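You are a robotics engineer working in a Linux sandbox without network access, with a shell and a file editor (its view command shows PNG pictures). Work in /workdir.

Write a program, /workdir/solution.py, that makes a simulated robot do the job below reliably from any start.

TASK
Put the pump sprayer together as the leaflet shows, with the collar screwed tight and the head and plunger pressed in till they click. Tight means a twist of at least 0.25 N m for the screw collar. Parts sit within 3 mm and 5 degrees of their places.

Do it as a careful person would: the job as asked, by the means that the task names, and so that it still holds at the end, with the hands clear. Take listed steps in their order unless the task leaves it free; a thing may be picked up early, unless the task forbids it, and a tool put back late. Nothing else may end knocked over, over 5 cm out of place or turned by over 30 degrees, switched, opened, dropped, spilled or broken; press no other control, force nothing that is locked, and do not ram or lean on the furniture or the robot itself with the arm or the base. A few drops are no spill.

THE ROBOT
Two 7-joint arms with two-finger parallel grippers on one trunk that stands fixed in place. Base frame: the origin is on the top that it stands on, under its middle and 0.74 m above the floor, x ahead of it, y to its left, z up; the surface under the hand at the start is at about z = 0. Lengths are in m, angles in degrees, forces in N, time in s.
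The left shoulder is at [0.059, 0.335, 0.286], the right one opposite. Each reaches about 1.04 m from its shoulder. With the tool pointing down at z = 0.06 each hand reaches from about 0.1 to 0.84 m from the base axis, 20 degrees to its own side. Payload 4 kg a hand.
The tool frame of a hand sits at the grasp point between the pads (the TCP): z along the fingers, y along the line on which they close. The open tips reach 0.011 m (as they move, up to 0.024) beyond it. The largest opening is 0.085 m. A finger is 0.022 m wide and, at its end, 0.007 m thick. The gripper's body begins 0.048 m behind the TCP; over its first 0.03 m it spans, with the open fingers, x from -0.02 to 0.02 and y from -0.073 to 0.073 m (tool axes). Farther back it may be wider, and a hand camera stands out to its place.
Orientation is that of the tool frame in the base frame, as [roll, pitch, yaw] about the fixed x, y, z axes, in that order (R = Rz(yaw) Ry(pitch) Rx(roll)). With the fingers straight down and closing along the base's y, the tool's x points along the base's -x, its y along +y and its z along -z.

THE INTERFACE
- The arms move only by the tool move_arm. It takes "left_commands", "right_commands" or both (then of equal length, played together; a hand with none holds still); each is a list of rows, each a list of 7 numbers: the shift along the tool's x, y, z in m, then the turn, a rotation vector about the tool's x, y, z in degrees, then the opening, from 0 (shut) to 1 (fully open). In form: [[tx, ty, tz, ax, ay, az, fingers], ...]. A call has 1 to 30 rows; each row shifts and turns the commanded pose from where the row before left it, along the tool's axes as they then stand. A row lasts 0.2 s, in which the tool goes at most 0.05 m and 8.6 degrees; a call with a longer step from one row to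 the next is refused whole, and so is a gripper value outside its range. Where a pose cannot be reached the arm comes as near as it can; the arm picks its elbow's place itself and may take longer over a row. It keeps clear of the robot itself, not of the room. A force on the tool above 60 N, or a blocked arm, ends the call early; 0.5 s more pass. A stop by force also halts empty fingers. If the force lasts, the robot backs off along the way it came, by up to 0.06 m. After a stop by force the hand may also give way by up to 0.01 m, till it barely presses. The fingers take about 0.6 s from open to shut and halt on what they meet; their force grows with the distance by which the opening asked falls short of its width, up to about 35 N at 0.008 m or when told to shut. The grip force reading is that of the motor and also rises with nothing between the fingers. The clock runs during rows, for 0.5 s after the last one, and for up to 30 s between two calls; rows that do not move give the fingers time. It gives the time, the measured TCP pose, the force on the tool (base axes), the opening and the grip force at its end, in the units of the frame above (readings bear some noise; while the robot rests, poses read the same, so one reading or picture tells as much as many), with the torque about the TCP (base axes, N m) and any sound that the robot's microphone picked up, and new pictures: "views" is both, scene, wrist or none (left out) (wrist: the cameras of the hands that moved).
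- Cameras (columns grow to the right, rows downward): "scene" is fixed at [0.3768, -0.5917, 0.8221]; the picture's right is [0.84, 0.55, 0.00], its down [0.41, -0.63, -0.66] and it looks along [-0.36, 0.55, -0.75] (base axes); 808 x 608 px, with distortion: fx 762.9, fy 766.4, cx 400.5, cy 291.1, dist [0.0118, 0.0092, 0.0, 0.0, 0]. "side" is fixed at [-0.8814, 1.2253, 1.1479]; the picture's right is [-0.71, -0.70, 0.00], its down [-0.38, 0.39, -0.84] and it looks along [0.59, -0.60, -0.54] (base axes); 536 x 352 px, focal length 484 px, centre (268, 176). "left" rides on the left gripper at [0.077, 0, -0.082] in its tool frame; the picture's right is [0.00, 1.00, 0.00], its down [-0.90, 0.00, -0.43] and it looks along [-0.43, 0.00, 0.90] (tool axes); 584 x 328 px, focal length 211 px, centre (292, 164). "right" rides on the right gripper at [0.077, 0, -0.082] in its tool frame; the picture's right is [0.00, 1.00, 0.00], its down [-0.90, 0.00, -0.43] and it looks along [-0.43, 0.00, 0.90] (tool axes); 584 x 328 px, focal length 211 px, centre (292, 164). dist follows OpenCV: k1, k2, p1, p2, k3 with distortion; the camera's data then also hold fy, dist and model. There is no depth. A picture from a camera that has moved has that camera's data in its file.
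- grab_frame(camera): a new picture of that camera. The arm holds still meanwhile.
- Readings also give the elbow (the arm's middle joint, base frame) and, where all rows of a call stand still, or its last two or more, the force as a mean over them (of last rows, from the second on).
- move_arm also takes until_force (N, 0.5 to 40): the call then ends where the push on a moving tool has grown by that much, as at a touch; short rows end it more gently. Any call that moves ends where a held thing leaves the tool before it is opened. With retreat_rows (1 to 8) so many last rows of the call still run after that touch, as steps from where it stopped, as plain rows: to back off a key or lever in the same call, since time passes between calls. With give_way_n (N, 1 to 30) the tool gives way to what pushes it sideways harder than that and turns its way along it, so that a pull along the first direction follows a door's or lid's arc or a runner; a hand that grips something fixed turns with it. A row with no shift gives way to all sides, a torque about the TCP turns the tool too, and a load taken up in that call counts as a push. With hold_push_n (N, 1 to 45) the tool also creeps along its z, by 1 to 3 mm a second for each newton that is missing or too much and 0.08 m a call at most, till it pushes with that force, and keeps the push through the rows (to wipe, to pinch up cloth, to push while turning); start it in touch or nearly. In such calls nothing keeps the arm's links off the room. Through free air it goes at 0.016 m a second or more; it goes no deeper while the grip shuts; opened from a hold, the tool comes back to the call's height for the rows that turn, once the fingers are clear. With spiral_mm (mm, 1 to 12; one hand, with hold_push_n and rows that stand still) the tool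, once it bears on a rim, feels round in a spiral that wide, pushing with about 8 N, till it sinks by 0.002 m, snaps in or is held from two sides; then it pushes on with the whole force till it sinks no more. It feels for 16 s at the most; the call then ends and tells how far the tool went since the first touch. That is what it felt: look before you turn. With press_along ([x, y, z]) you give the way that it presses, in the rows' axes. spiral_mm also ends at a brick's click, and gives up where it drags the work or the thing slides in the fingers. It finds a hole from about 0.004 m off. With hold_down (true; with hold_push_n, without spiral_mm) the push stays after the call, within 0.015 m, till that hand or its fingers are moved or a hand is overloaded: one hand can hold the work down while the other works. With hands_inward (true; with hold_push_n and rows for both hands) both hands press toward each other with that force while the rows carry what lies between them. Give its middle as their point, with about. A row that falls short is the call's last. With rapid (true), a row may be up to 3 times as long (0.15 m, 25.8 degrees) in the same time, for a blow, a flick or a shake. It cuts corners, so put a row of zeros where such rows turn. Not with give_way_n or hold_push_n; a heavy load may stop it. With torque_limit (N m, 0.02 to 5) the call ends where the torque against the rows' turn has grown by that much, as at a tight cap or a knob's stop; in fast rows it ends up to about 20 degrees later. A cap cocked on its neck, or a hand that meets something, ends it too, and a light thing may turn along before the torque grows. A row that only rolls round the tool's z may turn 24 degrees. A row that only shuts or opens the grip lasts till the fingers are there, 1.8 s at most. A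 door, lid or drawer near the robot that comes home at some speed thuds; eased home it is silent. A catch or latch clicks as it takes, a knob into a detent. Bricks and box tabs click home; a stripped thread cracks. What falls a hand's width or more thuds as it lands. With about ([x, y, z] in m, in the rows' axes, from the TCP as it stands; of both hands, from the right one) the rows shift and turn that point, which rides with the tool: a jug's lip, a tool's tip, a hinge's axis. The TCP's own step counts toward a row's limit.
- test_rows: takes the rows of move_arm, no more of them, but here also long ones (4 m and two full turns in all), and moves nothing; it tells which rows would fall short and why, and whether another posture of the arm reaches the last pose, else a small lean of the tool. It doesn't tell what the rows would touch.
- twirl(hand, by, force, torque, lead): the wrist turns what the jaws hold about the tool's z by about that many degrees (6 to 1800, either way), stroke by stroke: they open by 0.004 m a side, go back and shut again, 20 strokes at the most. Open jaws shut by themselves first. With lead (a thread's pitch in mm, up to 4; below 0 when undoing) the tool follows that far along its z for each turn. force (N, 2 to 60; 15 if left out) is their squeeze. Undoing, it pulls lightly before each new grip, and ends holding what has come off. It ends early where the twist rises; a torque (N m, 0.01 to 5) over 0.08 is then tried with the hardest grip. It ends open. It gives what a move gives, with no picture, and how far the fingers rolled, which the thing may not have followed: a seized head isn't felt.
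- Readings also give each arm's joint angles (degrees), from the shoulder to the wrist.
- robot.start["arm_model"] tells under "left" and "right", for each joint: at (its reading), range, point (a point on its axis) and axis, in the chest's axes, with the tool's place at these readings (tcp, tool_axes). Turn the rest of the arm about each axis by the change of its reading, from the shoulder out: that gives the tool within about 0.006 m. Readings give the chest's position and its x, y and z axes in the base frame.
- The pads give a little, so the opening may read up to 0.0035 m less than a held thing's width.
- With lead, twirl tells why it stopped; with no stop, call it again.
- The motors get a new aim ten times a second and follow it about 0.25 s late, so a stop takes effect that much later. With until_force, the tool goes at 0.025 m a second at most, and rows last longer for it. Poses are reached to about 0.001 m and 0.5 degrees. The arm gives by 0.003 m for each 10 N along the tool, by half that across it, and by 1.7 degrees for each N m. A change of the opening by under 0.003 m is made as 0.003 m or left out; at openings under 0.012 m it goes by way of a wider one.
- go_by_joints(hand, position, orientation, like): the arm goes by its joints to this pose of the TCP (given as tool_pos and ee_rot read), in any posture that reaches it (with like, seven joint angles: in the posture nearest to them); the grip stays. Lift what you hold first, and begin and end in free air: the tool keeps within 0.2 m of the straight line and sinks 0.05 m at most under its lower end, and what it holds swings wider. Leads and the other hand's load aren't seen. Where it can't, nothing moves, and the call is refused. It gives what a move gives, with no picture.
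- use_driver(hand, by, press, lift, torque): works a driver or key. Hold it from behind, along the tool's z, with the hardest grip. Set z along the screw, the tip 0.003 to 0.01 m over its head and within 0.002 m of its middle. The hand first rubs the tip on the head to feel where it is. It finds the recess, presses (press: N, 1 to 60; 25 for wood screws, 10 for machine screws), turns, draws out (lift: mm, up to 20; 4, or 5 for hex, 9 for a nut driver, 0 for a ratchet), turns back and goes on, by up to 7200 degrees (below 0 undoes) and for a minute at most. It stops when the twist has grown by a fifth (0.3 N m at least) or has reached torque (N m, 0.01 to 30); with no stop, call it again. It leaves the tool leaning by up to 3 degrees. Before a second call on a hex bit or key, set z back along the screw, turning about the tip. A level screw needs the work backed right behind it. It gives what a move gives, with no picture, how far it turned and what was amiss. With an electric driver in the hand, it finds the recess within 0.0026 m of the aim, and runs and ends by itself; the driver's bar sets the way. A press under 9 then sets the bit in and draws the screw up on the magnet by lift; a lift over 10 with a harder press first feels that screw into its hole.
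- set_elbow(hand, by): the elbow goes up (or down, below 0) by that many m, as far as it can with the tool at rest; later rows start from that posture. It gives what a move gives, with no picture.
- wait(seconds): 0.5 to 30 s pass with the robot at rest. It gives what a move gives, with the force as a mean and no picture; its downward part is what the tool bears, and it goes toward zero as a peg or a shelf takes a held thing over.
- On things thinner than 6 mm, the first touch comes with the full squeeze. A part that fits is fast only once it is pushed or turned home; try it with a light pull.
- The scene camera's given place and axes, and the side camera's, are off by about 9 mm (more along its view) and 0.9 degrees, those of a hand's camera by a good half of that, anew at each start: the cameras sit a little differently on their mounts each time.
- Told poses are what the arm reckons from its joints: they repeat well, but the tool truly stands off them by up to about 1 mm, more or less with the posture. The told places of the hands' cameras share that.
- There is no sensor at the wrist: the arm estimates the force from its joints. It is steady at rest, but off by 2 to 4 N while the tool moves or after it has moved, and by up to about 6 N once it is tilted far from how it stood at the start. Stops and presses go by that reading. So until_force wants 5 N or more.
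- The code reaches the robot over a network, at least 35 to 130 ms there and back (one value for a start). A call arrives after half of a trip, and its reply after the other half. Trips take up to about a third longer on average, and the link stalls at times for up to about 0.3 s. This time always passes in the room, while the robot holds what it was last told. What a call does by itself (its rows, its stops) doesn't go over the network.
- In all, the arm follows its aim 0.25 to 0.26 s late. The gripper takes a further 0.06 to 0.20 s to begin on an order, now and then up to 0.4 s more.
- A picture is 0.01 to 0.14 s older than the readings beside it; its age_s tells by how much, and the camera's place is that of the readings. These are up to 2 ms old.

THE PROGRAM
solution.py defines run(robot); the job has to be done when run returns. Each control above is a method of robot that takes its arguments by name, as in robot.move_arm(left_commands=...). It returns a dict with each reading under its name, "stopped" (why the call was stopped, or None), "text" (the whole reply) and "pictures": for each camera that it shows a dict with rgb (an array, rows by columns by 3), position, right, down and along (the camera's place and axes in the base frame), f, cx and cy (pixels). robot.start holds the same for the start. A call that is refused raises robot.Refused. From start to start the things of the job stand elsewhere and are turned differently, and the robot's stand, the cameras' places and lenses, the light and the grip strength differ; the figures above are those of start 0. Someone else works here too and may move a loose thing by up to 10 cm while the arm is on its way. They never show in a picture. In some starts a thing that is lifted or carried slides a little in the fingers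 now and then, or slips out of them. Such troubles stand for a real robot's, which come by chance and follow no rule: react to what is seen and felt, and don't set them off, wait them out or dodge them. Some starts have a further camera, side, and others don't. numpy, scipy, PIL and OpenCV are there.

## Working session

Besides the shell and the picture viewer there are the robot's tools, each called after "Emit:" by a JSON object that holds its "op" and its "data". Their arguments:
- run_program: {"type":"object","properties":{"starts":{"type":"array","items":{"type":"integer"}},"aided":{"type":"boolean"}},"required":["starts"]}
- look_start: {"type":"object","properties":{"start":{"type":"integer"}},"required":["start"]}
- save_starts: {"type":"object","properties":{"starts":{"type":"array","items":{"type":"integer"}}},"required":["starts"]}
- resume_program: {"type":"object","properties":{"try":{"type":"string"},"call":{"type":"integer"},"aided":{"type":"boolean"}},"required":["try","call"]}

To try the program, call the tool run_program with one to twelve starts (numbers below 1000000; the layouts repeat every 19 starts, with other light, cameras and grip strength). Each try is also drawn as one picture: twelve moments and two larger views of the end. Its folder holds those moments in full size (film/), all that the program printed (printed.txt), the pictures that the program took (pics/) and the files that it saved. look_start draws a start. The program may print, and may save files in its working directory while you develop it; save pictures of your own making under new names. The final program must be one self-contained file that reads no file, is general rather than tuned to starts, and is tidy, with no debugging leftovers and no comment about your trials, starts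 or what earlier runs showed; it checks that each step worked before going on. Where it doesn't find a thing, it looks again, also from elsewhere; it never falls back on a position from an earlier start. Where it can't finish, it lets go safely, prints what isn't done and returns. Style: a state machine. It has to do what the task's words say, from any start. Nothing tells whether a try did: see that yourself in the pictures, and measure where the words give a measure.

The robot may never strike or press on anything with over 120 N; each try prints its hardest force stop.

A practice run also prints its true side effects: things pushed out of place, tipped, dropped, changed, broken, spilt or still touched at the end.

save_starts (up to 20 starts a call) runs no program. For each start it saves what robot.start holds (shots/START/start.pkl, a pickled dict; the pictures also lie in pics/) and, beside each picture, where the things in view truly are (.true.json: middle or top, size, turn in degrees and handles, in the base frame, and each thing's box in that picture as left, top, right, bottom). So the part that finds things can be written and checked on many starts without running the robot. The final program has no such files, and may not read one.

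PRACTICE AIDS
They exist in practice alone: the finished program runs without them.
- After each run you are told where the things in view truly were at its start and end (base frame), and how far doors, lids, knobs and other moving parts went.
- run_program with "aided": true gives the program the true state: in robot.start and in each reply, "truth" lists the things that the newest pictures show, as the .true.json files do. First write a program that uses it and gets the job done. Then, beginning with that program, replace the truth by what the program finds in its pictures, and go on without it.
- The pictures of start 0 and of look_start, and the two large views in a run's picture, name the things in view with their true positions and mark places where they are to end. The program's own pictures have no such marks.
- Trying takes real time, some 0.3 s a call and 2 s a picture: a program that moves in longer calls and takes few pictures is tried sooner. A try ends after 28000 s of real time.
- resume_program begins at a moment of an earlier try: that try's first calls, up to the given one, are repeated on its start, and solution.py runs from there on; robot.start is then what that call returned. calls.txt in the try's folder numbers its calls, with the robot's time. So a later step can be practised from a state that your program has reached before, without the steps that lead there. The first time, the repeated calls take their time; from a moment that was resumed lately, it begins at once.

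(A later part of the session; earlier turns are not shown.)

```bash
cd /workdir && export OMP_NUM_THREADS=1; for s in 200 201 202 206 207 209 210 211; do echo == $s; python dev/notes.py 025_start$s 30 | sed -n '/DROPPED/,$p' | grep -v " take \| recover " | cut -c1-150; done
```

```text
== 200
46 173s cpu0 r seal carry est [0.197 0.04  0.159] t0 err [ -3.8 -59.6 152.6] t0 DROPPED
54 192s cpu1 r seal search est [0.202 0.101 0.006] t0 err [1.4 0.6 0. ] t0 0.04 0.9 
64 224s cpu3 r seal inspect est [0.202 0.101 0.006] t0 err [1.3 0.9 0. ] t0 0.94 
69 236s cpu1 r seal approach est [0.202 0.101 0.006] t0 err [0.8 1.4 0. ] t0 
74 244s cpu0 r seal lift est [0.202 0.102 0.045] t0 err [-0.   1.5 -0. ] t0 
77 247s cpu0 r seal carry est [0.21  0.001 0.159] t0 err [0.4 1.8 0.2] t0 
82 253s cpu0 r seal fit est [0.211 0.001 0.132] t0 
87 274s cpu1 r seal check est [0.211 0.001 0.126] t0 err [ 1.5  0.6 -1.3] t0 0.84 
88 280s cpu0 r barrel finish est [0.23  0.269 0.092] t0 err [ 0.1 -0.6  0. ] t0 
== 201
159 516s cpu0 l plunger carry est [0.242 0.164 0.225] t0 err [ 12.1  14.2 212.4] t85 DROPPED
167 537s cpu1 l plunger search est [0.228 0.15  0.013] t85 err [-1.6  0.4 -0.2] t85 0.04 0.58 
176 560s cpu8 l plunger inspect est [0.228 0.15  0.013] t85 err [-1.8  0.5 -0.2] t85 0.68 
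186 594s cpu2 l plunger approach est [0.229 0.15  0.013] t85 err [-1.2 -0.4 -0.2] t85 0.76 
191 605s cpu0 l plunger lift est [0.228 0.151 0.123] t85 err [-1.  -0.1 -0.9] t85 
195 616s cpu1 l plunger carry est [0.211 0.001 0.257] t1 err [ 0.5  0.3 -0.2] t0 0.86 
201 628s cpu0 l plunger fit est [ 0.209 -0.     0.142] t1 
207 646s cpu1 l plunger check est [0.21  0.    0.142] t0 err [-1.3  0.2 -0.5] t0 1.02 
208 652s cpu0 l plunger finish est [0.21  0.    0.142] t0 err [-1.3  0.2 -0.5] t0 
== 202
172 540s cpu0 l plunger carry est [0.245 0.148 0.23 ] t0 err [ 48.5   2.7 216.9] t85 DROPPED
180 562s cpu2 l plunger search est [0.198 0.145 0.013] t85 err [ 2.2  0.5 -0.2] t85 0.04 0.57 
190 586s cpu11 l plunger inspect est [0.196 0.145 0.013] t85 err [ 0.2  0.2 -0.2] t85 0.53 
202 631s cpu2 r plunger approach est [0.197 0.145 0.013] t85 err [ 1.1 -0.4 -0.2] t85 0.78 
207 641s cpu0 r plunger lift est [0.198 0.145 0.119] t85 err [ -7.4  -0.2 104.6] t86 it has slipped out of the fingers
215 662s cpu1 r plunger search est [0.206 0.145 0.013] t85 err [ 0.9 -0.2 -0.2] t85 0.04 0.57 
227 697s cpu9 l plunger inspect est [0.207 0.145 0.013] t85 err [ 2.1 -0.2 -0.2] t85 0.62 
239 739s cpu2 r plunger approach est [0.206 0.144 0.013] t85 err [ 0.7 -0.8 -0.2] t85 0.77 
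244 749s cpu0 r plunger lift est [0.207 0.145 0.122] t85 err [ 0.8 -0.1 -0.8] t85 
249 760s cpu1 r plunger carry est [ 0.212 -0.     0.257] t0 err [ 0.   0.8 -0.2] t1 0.85 
255 772s cpu0 r plunger fit est [0.212 0.001 0.142] t1 
261 797s cpu1 r plunger check est [0.211 0.    0.142] t0 err [-0.7  0.   0.4] t0 1.03 
262 803s cpu0 r plunger finish est [0.211 0.    0.142] t0 err [-0.7  0.   0.4] t0 
== 206
48 166s cpu0 r seal carry est [0.126 0.152 0.117] t0 err [-28.4 -50.6 111.2] t0 DROPPED
56 191s cpu1 r seal search est [0.155 0.203 0.006] t0 err [ 1.  -0.4  0. ] t0 0.04 0.85 
64 221s cpu4 l seal inspect est [0.154 0.203 0.006] t0 err [-0.   0.2  0. ] t0 0.93 
70 246s cpu2 r seal approach est [0.153 0.203 0.006] t0 err [-0.6  0.1  0. ] t0 
75 254s cpu0 r seal lift est [0.153 0.203 0.046] t0 err [-0.5 -0.  -0.2] t1 
78 259s cpu0 r seal carry est [0.21 0.   0.16] t0 err [-0.1  0.   0.1] t0 
83 264s cpu0 r seal fit est [0.21  0.    0.134] t0 
88 286s cpu1 r seal check est [ 0.211 -0.001  0.126] t0 err [ 0.5 -0.6 -0.9] t0 0.78 
89 292s cpu0 r barrel finish est [0.231 0.269 0.092] t0 err [ 1.5 -1.4  0. ] t0 
== 207
101 300s cpu0 l collar carry est [ 0.194 -0.106  0.162] t0 err [ 15.7   4.4 150.5] t180 DROPPED
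109 322s cpu7 l collar search est [ 0.179 -0.109  0.011] t180 err [0.7 1.3 0. ] t180 0.06 0.78 
116 347s cpu5 l collar inspect est [ 0.179 -0.109  0.011] t180 err [0.6 1.1 0. ] t180 0.71 
124 377s cpu3 l collar approach est [ 0.179 -0.109  0.011] t180 err [0.6 1.  0. ] t180 0.82 
129 385s cpu0 l collar lift est [ 0.179 -0.108  0.052] t180 err [ 0.7  1.7 -0.2] t180 
130 390s cpu2 l collar lay_down est [ 0.251 -0.001  0.365] t145 err [ 0.8 -0.3 -0.4] t145 the left arm has no free way
131 393s cpu2 l collar lay_down est [ 0.251 -0.002  0.364] t145 err [ 0.5  0.2 -0. ] t145 the left arm has no free way
132 396s cpu2 l collar lay_down est [ 0.251 -0.002  0.364] t145 err [ 0.5  0.2 -0. ] t145 the left arm has no free way
136 404s cpu0 l collar put_back est [ 0.178 -0.108  0.011] t180 err [ 0.4  2.7 -2. ] t179 
142 423s cpu3 l collar search est [ 0.179 -0.111  0.011] t0 err [ 1.5  0.3 -2. ] t179 0.04 0.55 
149 446s cpu5 l collar inspect est [ 0.179 -0.11   0.011] t180 err [ 0.8  0.6 -2. ] t179 0.67 
158 477s cpu3 l collar approach est [ 0.179 -0.11   0.011] t180 err [ 0.9  0.5 -2. ] t179 0.84 
163 485s cpu0 l collar lift est [ 0.179 -0.109  0.052] t180 err [-0.3  1.8 -0.4] t180 
164 490s cpu2 l collar lay_down est [ 0.251 -0.002  0.363] t145 err [-0.2  0.9 -0.8] t145 the left arm has no free way
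165 493s cpu2 l collar lay_down est [ 0.251 -0.002  0.363] t145 err [-0.   0.8 -1.1] t145 the left arm has no free way
166 496s cpu2 l collar lay_down est [ 0.251 -0.002  0.363] t145 err [-0.   0.8 -1.1] t145 the left arm has no free way
170 504s cpu0 l collar put_back est [ 0.179 -0.11   0.011] t180 err [ 0.6  3.2 -1. ] t178 
176 523s cpu3 l collar search est [ 0.178 -0.106  0.011] t0 err [-0.3  7.1 -1. ] t178 0.04 0.56 
184 546s cpu6 l collar inspect est [ 0.179 -0.112  0.011] t180 err [ 1.3  0.6 -1. ] t178 0.7 
193 579s cpu3 l collar approach est [ 0.179 -0.112  0.011] t180 err [ 0.8  0.6 -1. ] t178 0.83 
205 604s cpu7 l collar search est [ 0.179 -0.112  0.011] t180 err [ 1.   0.8 -1. ] t178 0.04 0.8 
212 631s cpu6 l collar inspect est [ 0.179 -0.112  0.011] t180 err [ 1.1  0.8 -1. ] t178 0.67 
221 664s cpu3 l collar approach est [ 0.179 -0.112  0.011] t180 err [ 1.1  0.6 -1. ] t178 0.79 
223 666s cpu0 l collar give_up est [ 0.179 -0.112  0.011] t180 err [ 1.1  0.6 -1. ] t178 
225 673s cpu0 l collar finish est [ 0.179 -0.112  0.011] t180 err [ 1.1  0.6 -1. ] t178 
== 209
168 582s cpu0 r plunger carry est [0.17  0.128 0.253] t0 err [ 13.  -60.3 239.7] t85 DROPPED
185 648s cpu33 r plunger search est [0.158 0.188 0.013] t85 err [ 0.6  0.4 -0.2] t85 0.04 0.52 0.04 0.54 0.04 0.54 0.04 0.56 
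196 687s cpu9 l plunger inspect est [0.155 0.188 0.013] t85 err [-2.4  0.3 -0.2] t85 0.58 
207 731s cpu3 r plunger approach est [0.157 0.188 0.013] t85 err [-0.   0.4 -0.2] t85 0.76 
212 742s cpu0 r plunger lift est [0.157 0.187 0.123] t85 err [ 73.5  52.9 106.5] t88 it has slipped out of the fingers
223 778s cpu8 r plunger search est [0.074 0.17  0.013] t85 err [ 0.8 -0.4 -0.2] t85 0.04 0.51 0.04 0.6 
232 812s cpu8 l plunger inspect est [0.073 0.17  0.013] t85 err [-0.2 -0.3 -0.2] t85 0.56 
244 863s cpu3 r plunger approach est [0.072 0.169 0.013] t85 err [-0.5 -0.8 -0.2] t85 0.73 
249 873s cpu0 r plunger lift est [0.073 0.169 0.11 ] t85 err [51.5 62.7 95.7] t85 it has slipped out of the fingers
260 904s cpu9 r plunger search est [0.015 0.05  0.013] t85 err [ 1.4 -0.3 -0.2] t85 0.04 0.42 0.04 0.59 
269 933s cpu9 r plunger inspect est [0.014 0.05  0.013] t85 err [ 0.3 -0.1 -0.2] t85 0.62 
280 976s cpu8 r plunger search est [0.015 0.05  0.013] t85 err [ 1.2 -0.3 -0.2] t85 0.04 0.54 0.04 0.6 
282 981s cpu0 r plunger give_up est [0.015 0.05  0.013] t85 err [ 1.2 -0.3 -0.2] t85 
283 987s cpu0 r plunger finish est [0.015 0.05  0.013] t85 err [ 1.2 -0.3 -0.2] t85 
== 210
98 315s cpu0 l collar carry est [ 0.169 -0.189  0.145] t0 err [  7.1  -6.4 134.5] t0 DROPPED
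106 335s cpu3 l collar search est [ 0.164 -0.183  0.011] t0 err [ 2.4 -0.3  0. ] t0 0.04 0.77 
114 370s cpu4 r collar inspect est [ 0.163 -0.183  0.011] t0 err [0.6 0.1 0. ] t0 0.58 
124 408s cpu2 l collar approach est [ 0.162 -0.184  0.011] t0 err [ 0.3 -1.2  0. ] t0 0.78 
129 416s cpu0 l collar lift est [ 0.163 -0.184  0.051] t0 err [-0.2 -1.3  0.3] t0 
133 422s cpu1 l collar carry est [0.211 0.004 0.207] t2 err [-0.2  1.1 -2.2] t0 0.75 
142 436s cpu0 l collar fit est [ 0.21  -0.     0.137] t0 
147 453s cpu1 l collar check est [ 0.21  -0.     0.138] t0 err [-0.  -0.4 -1. ] t0 0.71 
155 558s cpu0 l collar tighten est [ 0.21  -0.     0.138] t0 
160 574s cpu1 l collar check est [ 0.21  -0.     0.129] t0 err [-0.  -0.1 -1.2] t0 0.76 
161 580s cpu0 l head finish est [ 0.249 -0.247  0.024] t0 err [-0.7  1.4 -0.5] t0 
== 211
102 298s cpu0 l collar carry est [ 0.184 -0.074  0.18 ] t0 err [ 26.9 188.8 168.9] t0 DROPPED
110 319s cpu4 l collar search est [ 0.157 -0.263  0.011] t0 err [-0.   0.2  0. ] t0 0.09 0.79 
120 356s cpu5 r collar inspect est [ 0.157 -0.262  0.011] t0 err [-0.4  1.   0. ] t0 0.66 
130 394s cpu2 l collar approach est [ 0.156 -0.262  0.011] t0 err [-0.7  0.7  0. ] t0 0.82 
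135 402s cpu0 l collar lift est [ 0.156 -0.262  0.051] t0 err [-1.1  1.1  0.1] t0 
139 407s cpu1 l collar carry est [0.21  0.001 0.209] t0 err [-1.1  0.6 -0.2] t0 0.81 
146 416s cpu0 l collar fit est [0.209 0.    0.139] t0 
151 431s cpu1 l collar check est [0.209 0.    0.138] t0 err [-0.8  0.4 -0.5] t0 0.84 
159 535s cpu0 l collar tighten est [0.209 0.    0.138] t0 
164 551s cpu1 l collar check est [0.209 0.001 0.13 ] t0 err [-0.8  0.7 -0.4] t0 0.9 
165 558s cpu0 l head finish est [ 0.25  -0.246  0.024] t0 err [-0.2  1.9 -0.5] t0 
```

```bash
cd /workdir; ls; ls dev dev/p; wc -l dev/p/*; cat dev/build.sh; cat dev/trace.py
```

```text
dev
pics
rect_leaf.py
runs
shots
solution.py
start0
v
dev:
autofit.py
base.py
build.sh
cal1.py
cases.py
data.py
dims.py
e1.py
e10.py
e2.py
e3.py
e4.py
e5.py
e6.py
e7.py
e8.py
e9.py
e_drop.py
final.py
geo1.py
held.py
kin.py
logger.py
mont.py
notes.py
offline.py
p
p_old
pic.py
refcal.py
refmounts.pkl
resume.py
selfmounts.pkl
show.py
sim.py
t1.py
t_cal.py
t_cal2.py
t_fallen.py
t_lean.py
t_loose.py
t_plan.py
t_plans.py
t_route.py
t_search.py
t_sight.py
t_survey.py
t_track.py
trace.py
truth.py
x_drop.py

dev/p:
10_geometry.py
15_parts.py
20_arm.py
30_plan.py
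40_shapes.py
45_vision.py
50_finding.py
60_machine.py
  223 dev/p/10_geometry.py
  108 dev/p/15_parts.py
  108 dev/p/20_arm.py
  234 dev/p/30_plan.py
  129 dev/p/40_shapes.py
  204 dev/p/45_vision.py
  189 dev/p/50_finding.py
  458 dev/p/60_machine.py
 1653 total
#!/bin/sh
cd /workdir; cat dev/p/[1-6]*.py > dev/final.py
if [ "$1" = final ]; then cp dev/final.py solution.py; else cat dev/final.py dev/trace.py $1 > solution.py; fi
python -m pyflakes dev/final.py 2>/dev/null; python -c "exec(open('/workdir/solution.py').read())" && wc -l solution.py


# ---- development wrapper
import pickle, traceback, time as _time
LOG=[];NOTES=[]
def pack(r):
    r={k:v for k,v in r.items() if k not in('text',)}
    if r.get('pictures'): r['pictures']={k:{**{a:b for a,b in p.items() if a!='rgb'},'png':cv2.imencode('.png',p['rgb'])[1].tobytes()} for k,p in r['pictures'].items()}
    return r
class Spy:
    def __init__(s,robot): s._r=robot;s.start=robot.start;s.Refused=robot.Refused;s.tag=''
    def __getattr__(s,n):
        def f(**kw):
            try:r=getattr(s._r,n)(**kw)
            except s.Refused as e: LOG.append((s.tag,n,kw,{'refused':str(e)}));raise
            LOG.append((s.tag,n,kw,pack(r)))
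            return {k:v for k,v in r.items() if k!='truth'}
        return f
STATES='survey calibrate_other_hand search approach take carry fit check press tighten loosen recover give_up finish lift put_back inspect lay_down set_down turn_over straighten'.split()
def _wrap(name):
    fn=getattr(Assembly,name)
    def g(self):
        spy=self.link.robot;spy.tag=self.part.name+':'+name;part=self.part;t=_time.process_time();err=None
        try: return fn(self)
        except Setback as e: err=str(e);raise
        finally:
            NOTES.append(dict(i=len(LOG),state=name,part=part.name,err=err,table={k:v.copy() for k,v in self.table.items()},grip=None if self.grip is None else self.grip.copy(),taken=None if self.taken is None else self.taken.copy(),arm=self.arm.side,
                mounts={a.side:a.camera.mount.copy() for a in self.arms if a.camera},gains={a.side:a.camera.gains for a in self.arms if a.camera},cpu=_time.process_time()-t,time=self.link.readings.get('time'),scores=SCORES[:]));SCORES.clear()
    g.__name__=name;setattr(Assembly,name,g)
for _n in STATES:
    if hasattr(Assembly,_n):_wrap(_n)
SCORES=[]
def _rec(name):
    fn=globals()[name]
    def g(*a,**k):
        r=fn(*a,**k);SCORES.append((name,round(float(r[0]),2)));return r
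    globals()[name]=g
for _n in('sighting','track','search','find_loose','find_leaflet','find_nest'):_rec(_n)
_mh=Assembly.measure_host
def _mh2(self):
    global follow
    f=follow;_rec('follow')
    try: return _mh(self)
    finally: follow=f
Assembly.measure_host=_mh2
def run(robot):
    spy=Spy(robot)
    try: Assembly(spy).run()
    finally:
        pickle.dump((pack(robot.start),LOG),open('log.pkl','wb'));pickle.dump(NOTES,open('notes.pkl','wb'))
```

```bash
cd /workdir; cat dev/p/60_machine*
```

```text
# ---------------------------------------------------------------- the state machine

LOOKOUTS = tuple(pointing_down((x, y, 0.36), heading) for x, y, heading in (
    (0.22, 0.0, 0), (0.2, 0.0, 150), (0.25, 0.17, 60), (0.25, -0.17, -60), (0.36, 0.0, -100), (0.36, 0.0, 100)))
RACK_TOP = [(Block("wood", (-1, -1, 0), (1, 1, 0.129)), frame())]
PATIENCE = 70           # the effort spent on one part, in states and costs of setbacks, before the work is given up
REMEDIES = 2            # how often something is tried again before the part is taken afresh
SEATED = 0.0025         # how far a part may stand above its seat
LEVEL = 4.0             # how far it may be tilted there


class Assembly:
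    """Each state is a method that does its work, checks it and returns the next state.

    survey -> calibrate_other_hand -> for each part: approach -> take -> lift -> carry -> fit -> check -> finish.
    From check a part may be pressed, tightened or loosened and is then checked again.
    A setback leads to recover, and from there to another try at the bottle or to a search for the part.
    """

    def __init__(self, robot):
        self.link = Link(robot)
        self.arms = [Arm(self.link, side) for side in ("left", "right")]
        self.arm = self.arms[1]
        self.table = Table()
        self.necks = {}                 # the bottle's pose as each arm reckons it
        self.stores = {}                # where the parts waited at first
        self.close_views = []           # of the bottle by the arm at work, since it was last touched
        self.done = 0                   # how many parts are in place
        self.fast = set()               # the parts that have clicked home or are screwed tight
        self.handle = SEAL.handle       # where the part is taken,
        self.grasp = frame()            # with the tool at this pose in its frame
        self.blocked = []               # the arms and tool poses with which a part could not be taken
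        self.taken = self.grip = None   # the held part in the tool's frame: as it was taken, and as last seen
        self.target = None              # the part's pose with its top face at the height of the neck
        self.remedies = 0               # tried since the part was last taken or let go

    def run(self):
        state, effort = self.survey, collections.Counter()
        while state:
            effort[self.part] += 1
            ending = state in (self.give_up, self.finish)
            try:
                state = self.give_up if effort[self.part] > PATIENCE and not ending else state()
            except Setback as setback:
                print(f"{state.__name__} ({self.part.name}): {setback}")
                effort[self.part] += setback.cost
                if isinstance(setback, Blocked) and state in (self.approach, self.take):
                    self.blocked.append((self.arm, self.table[self.part.name] @ self.grasp))
                state = None if ending else self.recover
        left = ", ".join(part.name for part in STEPS[self.done:])
        print(f"Not done: {left}." if left else "The sprayer is assembled.")

    # ------------------------------------------------------------ what the states share

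    @property
    def part(self):
        return STEPS[min(self.done, len(STEPS) - 1)]

    @property
    def holding(self):
        return self.grip is not None and self.arm.width > 0.3 * self.handle.width and self.arm.reading("grip_force") > 5

    @property
    def errand(self):
        """The state that follows once the part is lifted."""
        return self.carry if self.handle is self.part.handle else self.lay_down

    def space(self, arm=None, without=None):
        """An arm's room; for the idle arm, as it will be once the arm at work is parked."""
        arm = arm or self.arm
        other = self.other(arm)
        joints = other.chain.posture(other.rest) if other is self.arm else other.joints
        return Space(arm, other, joints, self.table, without)

    def other(self, arm):
        return self.arms[1 - self.arms.index(arm)]

    def use(self, arm):
        if arm is not self.arm:
            travel(self.space(), self.arm.rest)
            self.arm, self.close_views = arm, []
            if arm in self.necks:
                self.table["bottle"] = self.necks[arm]

    def plans(self, place, direct=True):
        spaces = [self.space(arm, self.part) for arm in self.arms]
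        if direct:
            return direct_plans(spaces, self.arm, self.part, place, self.on_axis("bottle", 0))
        return laying_plans(spaces, self.arm, self.part, place)

    def look_for(self, name, finder, views, fewest=1, enough=SEEN):
        """Puts a thing on the map, looking from one place after another until the finder's score is enough."""
        lookouts = [pose for pose in LOOKOUTS if self.arm.chain.posture(pose) is not None]
        while True:
            fit, pose = finder(views) if len(views) >= fewest else (0.0, None)
            if fit > (enough if lookouts else SEEN):
                self.table[name] = pose
                return
            if not lookouts:
                raise DeadEnd(f"the {name} is nowhere to be seen")
            self.arm.set_opening(FULL_OPENING)
            travel(self.space(), lookouts.pop(0))
            views.insert(0, self.arm.look())

    def circle(self, point, height, spins):
        """Views from over a point, as near to this height as there is room, with the hand turned to each angle."""
        arm, space, views = self.arm, self.space(), []
        arm.set_opening(FULL_OPENING)
        for spin in sorted(spins, reverse=bool(arm.joints[6] < 0)):
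            lowest = pointing_down((*point[:2], height), bearing(point - arm.chain.shoulder) + spin)
            for pose in (raised(lowest, up) for up in (0, 0.06, 0.12, 0.18)):
                if (way := space.reach(pose, FULL_OPENING, 0)) and way[1] > 0.005:
                    travel(space, pose)
                    views.append(arm.look())
                    break
        if len(views) < 2:
            raise DeadEnd("there is no room to look at it")
        return views

    def sweep(self):
        axis = self.table["bottle"][:3, 3]
        return [view for height in (0.32, 0.2) for view in self.circle(axis, height, (-120, 0, 120))]

    def close_up(self):
        if not self.close_views:
            top = max(pose[2, 3] for pose in self.table.values() if gap(pose, self.table["bottle"]) < 0.03)
            self.close_views = self.circle(self.table["bottle"][:3, 3], top + 0.045, (-90, 90))
        return self.close_views

    def on_axis(self, name, height):
        """The upright pose on a thing's axis, so high over the neck, turned as the head has to be."""
        return frame((*self.table[name][:2, 3], NECK_HEIGHT + height), self.table["nest"][:3, :3])

    def seat(self):
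        return self.on_axis("bottle", COLLAR_TIGHT if self.part is COLLAR and COLLAR in self.fast else self.part.seat)

    def measure_host(self):
        """Measures the axis that the part goes on, as the arm at work reckons it; tells whether it was seen."""
        name = self.part.host
        pose, shifts = self.table[name], grid((0, 0.004, 5e-4), (1, 0.004, 5e-4))
        fit, pose = follow(self.close_up(), SHAPES[name], pose, frame(pose[:3, 3]), [shifts],
                           (0.003, 0.003, 0.001, 0, 0, 0), self.table.covers(name))
        if fit > SEEN:
            self.table[name] = pose
        return fit > SEEN

    def relocate(self, reach):
        """Looks at the part again and tells how far it is from where it was thought to be."""
        name = self.part.name
        fit, pose = locate(self.arm.look(), name, self.table[name], reach, self.table.covers(name))
        if fit < SEEN:
            raise Setback("it is not where it was last seen")
        shifted, self.table[name] = gap(pose, self.table[name]), pose
        return shifted

    def check_hold(self):
        if not self.holding:
            raise Setback("it has slipped out of the fingers")

    def carry_to(self, goal):
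        travel(self.space(without=self.part), goal, balls_at(self.part, self.grip))
        self.check_hold()

    def tool_at(self, height):
        """The tool's pose that has the held part's top face so high over the neck."""
        return raised(self.target, height) @ np.linalg.inv(self.grip)

    def hangs(self, pose):
        """Whether the part, at this pose, has yet to pass its last edge."""
        return pose[2, 3] - NECK_HEIGHT > self.part.gates[-1] - 0.005

    def is_fast(self):
        """Whether the part is screwed tight or has been heard to click home."""
        if self.part.clicks and any(word in sound for sound in self.link.sounds for word in ("snap", "click")):
            self.fast.add(self.part)
        self.link.sounds.clear()
        return self.part in self.fast

    def push_home(self, force, way=-UP):
        for _ in range(5):
            before = self.arm.pose[2, 3]
            self.arm.press(force, 8, way)
            if self.is_fast() or before - self.arm.pose[2, 3] < 0.001:
                break

    def let_go(self):
        self.grip = None
        self.arm.set_opening(self.handle.opening)
        check_free(self.arm.rise(LOOK_HEIGHT))

    # ------------------------------------------------------------ the states

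    def survey(self):
        """Finds everything on the table with one hand's camera, and calibrates that camera."""
        for arm in self.arms:
            check_free(arm.rise(max(0.0, 0.38 - arm.pose[2, 3])))
        self.use(self.other(self.arm))
        table, views = self.table, []
        table.clear()
        self.look_for("bottle", lambda views: search(views[:1], "bottle", NECK_HEIGHT, []), views)
        views += self.sweep()
        table.update(calibrate(views, table, ["bottle"]))
        self.look_for("leaflet", find_leaflet, views)
        self.look_for("nest", lambda views: find_nest(views, table["bottle"], table.covers("nest")), views)
        for part in (SEAL, COLLAR, HEAD, PLUNGER, BARREL):
            covers = table.covers(part.name) + (RACK_TOP if part in (PLUNGER, BARREL) else [])
            cells = cells_near(table["plunger"], 0.1) if part is BARREL else CELLS
            self.look_for(part.name, lambda views: search(views, part.name, part.stored, covers, cells), views)
        plunger, barrel = table["plunger"][:3, 3], table["barrel"][:3, 3]
        table["rack"] = frame(plunger * (1, 1, 0)) @ turn("z", bearing(barrel - plunger))
        table["board"] = raised(table["head"], -HEAD.stored)
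        table.update(calibrate(views, table, LANDMARKS))
        self.necks = {self.arm: table["bottle"]}
        return self.calibrate_other_hand

    def calibrate_other_hand(self):
        self.use(self.other(self.arm))
        self.table.update(calibrate(self.sweep(), self.table, LANDMARKS))
        self.necks[self.arm] = self.table["bottle"]
        self.stores = {part: self.table[part.name] for part in STEPS}
        return self.approach

    def search(self):
        """Looks for a part that has been moved or has slipped out of the fingers."""
        part, name = self.part, self.part.name
        covers = self.table.covers(name)

        def finder(views):
            stored = np.mean(sorted(locate(view, name, self.stores[part], 0.005, covers)[0] for view in views)[-2:])
            found = [(stored + DOUBT, self.stores[part]), sighting(views[:2], part, self.seat(), covers)]
            if highest(found)[0] < SURE:
                found.append(find_loose(views, part, covers, CELLS, SURE))
            return highest(found)

        self.look_for(name, finder, [], fewest=2, enough=SURE)
        self.close_views = []
        if gap(self.table[name], self.table["bottle"]) < 0.02:
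            return self.check
        fallen = self.table[name] is not self.stores[part] and (self.taken is not None or tilt(self.table[name]) > 1)
        return self.inspect if fallen else self.approach

    def inspect(self):
        """Looks closely at a part that has fallen, from several sides, to see how it lies."""
        part, name = self.part, self.part.name
        middle = middle_of(part, self.table[name])
        self.use(min(self.arms, key=lambda arm: math.dist(arm.chain.shoulder, middle) + 0.2 * (arm is not self.arm)))
        views = self.circle(np.clip(middle, (0.1, -0.4, 0), (0.4, 0.4, 0)), middle[2] + 0.115, (-120, 0, 120))
        fit, pose = find_loose(views, part, self.table.covers(name), cells_near(frame(middle), 0.13), 1.0)
        if fit < SEEN:
            raise DeadEnd("it is not where it seemed to be")
        self.table[name] = pose
        return self.approach

    def approach(self):
        """Chooses an arm and a grasp, and hovers over the part for a closer look."""
        part, place = self.part, self.table[self.part.name]
        for arm, self.handle, self.grasp in itertools.chain(self.plans(place), self.plans(place, direct=False)):
            if all(arm is not other or angle_between(pose, place @ self.grasp) > 25 for other, pose in self.blocked):
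                break
        else:
            self.blocked = []
            raise DeadEnd("there is no way to take it")
        self.use(arm)
        if part.host != "bottle" and not self.measure_host():
            print(f"approach ({part.name}): the {part.host} is not as it was left")
            self.done, self.close_views = self.done - 1, []
            return self.check
        self.arm.set_opening(self.handle.opening)
        travel(self.space(), raised(place @ self.grasp, LOOK_HEIGHT))
        return self.take if self.relocate(0.012) < 0.005 else self.approach

    def take(self):
        """Lowers the open fingers round the part, makes sure that it is still there and grips it."""
        part, arm = self.part, self.arm
        goal = self.table[part.name] @ self.grasp
        check_free(arm.line(raised(goal, 0.032), step=0.02))
        if arm.feel(goal, 10):
            raise Blocked("the fingers have met something")
        if self.relocate(0.005) > 0.003:
            raise Setback("it has moved")
        arm.set_opening(0.0)
        self.taken = self.grip = self.handle.squared(np.linalg.inv(arm.pose) @ self.table[part.name])
        self.remedies = 0
        if not self.holding:
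            raise Setback("the fingers closed on nothing")
        return self.lift

    def lift(self):
        """Draws the part straight up, feeling for the way out if its lower end catches under a rim."""
        arm = self.arm
        clear = arm.pose[2, 3] + lift_from(self.part, self.table[self.part.name])
        for _ in range(REMEDIES):
            caught = arm.feel(raised(arm.pose, clear - arm.pose[2, 3]), 12)
            self.check_hold()
            if not caught:
                return self.errand
            arm.press(8, 3, way=UP, spiral_mm=3)
        print(f"lift ({self.part.name}): it is caught")
        return self.put_back

    def lay_down(self):
        """Sets a part that lay awkwardly down on a free spot, so that it can be taken the right way."""
        arm = self.arm
        ways = layings(self.space(without=self.part), self.part, self.grip, self.handle.opening)
        goals = list(itertools.islice(ways, 16))
        if not goals:
            raise Setback("there is no place to lay it down")
        goal = next((goal for goal in goals if any(self.plans(goal @ self.grip))), goals[0])
        self.carry_to(raised(goal, 0.04))
        arm.feel(goal, 6)
        self.table[self.part.name] = arm.pose @ self.grip
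        self.let_go()
        return self.inspect

    def carry(self):
        """Brings the part over the bottle and sees how it sits in the fingers there."""
        part, arm = self.part, self.arm
        self.target = best_placing(self.space(without=part), part, np.linalg.inv(self.grip),
                                   self.on_axis(part.host, 0), arm.joints[6])
        if self.target is None:
            raise Setback("there is no way to place it")
        self.carry_to(self.tool_at(part.gates[0] + 0.025))
        if part is not SEAL:
            fit, grip = track(arm.look(), part, self.taken)
            self.grip = grip if fit > SEEN else self.taken
        return self.fit

    def fit(self):
        """Lowers the part into its place, feeling for the hole if an edge catches, and pushes it home."""
        part, arm = self.part, self.arm
        self.close_views = []
        check_free(arm.line(self.tool_at(part.gates[0] + 0.012), step=0.007))
        for height in (*(gate + 0.004 for gate in part.gates), part.seat - 0.004):
            if part is COLLAR and height < part.gates[1]:
                self.target[:2, 3] = self.table["bottle"][:2, 3]    # once over the barrel, it has to meet the thread
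            if arm.feel(self.tool_at(height), 7):
                break
        self.check_hold()
        if part is not SEAL:
            for _ in part.gates:
                if self.hangs(arm.pose @ self.grip):
                    arm.press(part.push, 3, spiral_mm=4 * (1 + self.remedies))
            if self.hangs(arm.pose @ self.grip):
                raise Setback("it does not find its hole")
            proud = (arm.pose @ self.grip)[2, 3] - self.seat()[2, 3]
            if not self.is_fast() if part.clicks else proud > SEATED:
                self.push_home(part.push)
        self.table[part.name] = arm.pose @ self.grip
        self.remedies = 0
        self.let_go()
        return self.check

    def check(self):
        """Measures how the part sits on the bottle and decides what it still needs."""
        part, seat = self.part, self.seat()
        fit, pose = sighting(self.close_up(), part, seat, self.table.covers(part.name))
        if fit < SEEN:
            raise Setback("it is not on the bottle")
        self.table[part.name] = pose
        proud = pose[2, 3] - seat[2, 3]
        seated = proud < SEATED and tilt(pose) < LEVEL
        if self.is_fast():
            if part is COLLAR and not seated:
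                return self.loosen
        elif not seated or part.clicks:
            hanging = part is not SEAL and self.hangs(pose)
            return self.approach if hanging or self.remedies >= REMEDIES else self.press
        elif part is COLLAR:
            past_thread = proud < -0.006
            return self.approach if past_thread or self.remedies >= REMEDIES else self.tighten
        self.done, self.remedies, self.blocked, self.taken = self.done + 1, 0, [], None
        return self.approach if self.done < len(STEPS) else self.finish

    def press(self):
        """Presses on the part's top face with both fingertips, drawing a cocked part's high side in to the hole."""
        part, arm, top = self.part, self.arm, self.table[self.part.name]
        ahead = bearing(top[:3, 3] - arm.chain.shoulder)
        across = bearing(top[:3, 0]) if part is HEAD else bearing(top[:3, 2]) + 90
        width = part.handle.width - 0.013
        touch = pointing_down(top[:3, 3], ahead + wrapped(across - ahead, 180)) @ shift(z=-fingertip(width))
        self.remedies += 1
        self.close_views = []
        arm.set_opening(width)
        travel(self.space(), raised(touch, 0.03))
        arm.feel(raised(touch, -0.005), 6)
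        self.push_home(part.push * 4 / 3, unit(top[:3, 2] * (2, 2, -1)))
        arm.rise(0.04)
        return self.check

    def twirl_collar(self, degrees, calls):
        """Turns the collar stroke by stroke; tells whether the twist rose to the torque that was set."""
        arm, top = self.arm, self.table["collar"][:3, 3]
        goal = frame(top) @ COLLAR.handle.grasp(bearing(top - arm.chain.shoulder), 0)
        self.remedies += 1
        self.close_views = []
        self.handle = COLLAR.handle
        arm.set_opening(self.handle.opening)
        travel(self.space(), raised(goal, LOOK_HEIGHT))
        check_free(arm.line(raised(goal, 0.025), step=0.02))
        if arm.feel(goal, 10):
            raise Blocked("the fingers have met something")
        torque = TIGHTENING if degrees > 0 else 2 * TIGHTENING
        replies = (self.link.call("twirl", hand=arm.side, by=degrees, force=25, torque=torque,
                                  lead=math.copysign(THREAD_PITCH, degrees)) for _ in range(calls))
        tight = any("rose to the torque" in (reply["stopped"] or "") for reply in replies)
        self.let_go()
        return tight

    def tighten(self):
        if self.twirl_collar(1500, 3):
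            self.fast.add(COLLAR)
        return self.check

    def loosen(self):
        """Undoes a collar that went tight before it was down, so that its thread can start afresh."""
        self.twirl_collar(-720, 1)
        self.fast.remove(COLLAR)
        return self.check

    def recover(self):
        """Backs off after a setback and takes up the work from what the hand holds."""
        if not self.stores:
            return self.survey
        if not self.holding:
            self.let_go()
            return self.search
        held = self.arm.pose @ self.grip
        if gap(held, self.table["bottle"]) < 0.03:
            self.arm.feel(raised(self.arm.pose, NECK_HEIGHT + self.part.gates[0] + 0.025 - held[2, 3]), 20)
        self.remedies += 1
        return self.errand if self.remedies <= REMEDIES else self.put_back

    def put_back(self):
        """Returns the held part to where it was taken from."""
        arm, goal = self.arm, self.table[self.part.name] @ np.linalg.inv(self.grip)
        if gap(arm.pose, goal) > 0.015:
            self.carry_to(raised(goal, lift_from(self.part, self.table[self.part.name])))
        if arm.feel(goal, 7) and arm.pose[2, 3] - goal[2, 3] > 0.01:
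            arm.press(8, 3, spiral_mm=6)
            arm.feel(raised(arm.pose, goal[2, 3] - arm.pose[2, 3]), 7)
        self.let_go()
        return self.search

    def give_up(self):
        if self.holding:
            self.put_back()
        else:
            self.let_go()
        return self.finish

    def finish(self):
        travel(self.space(), self.arm.rest)


def run(robot):
    Assembly(robot).run()
```

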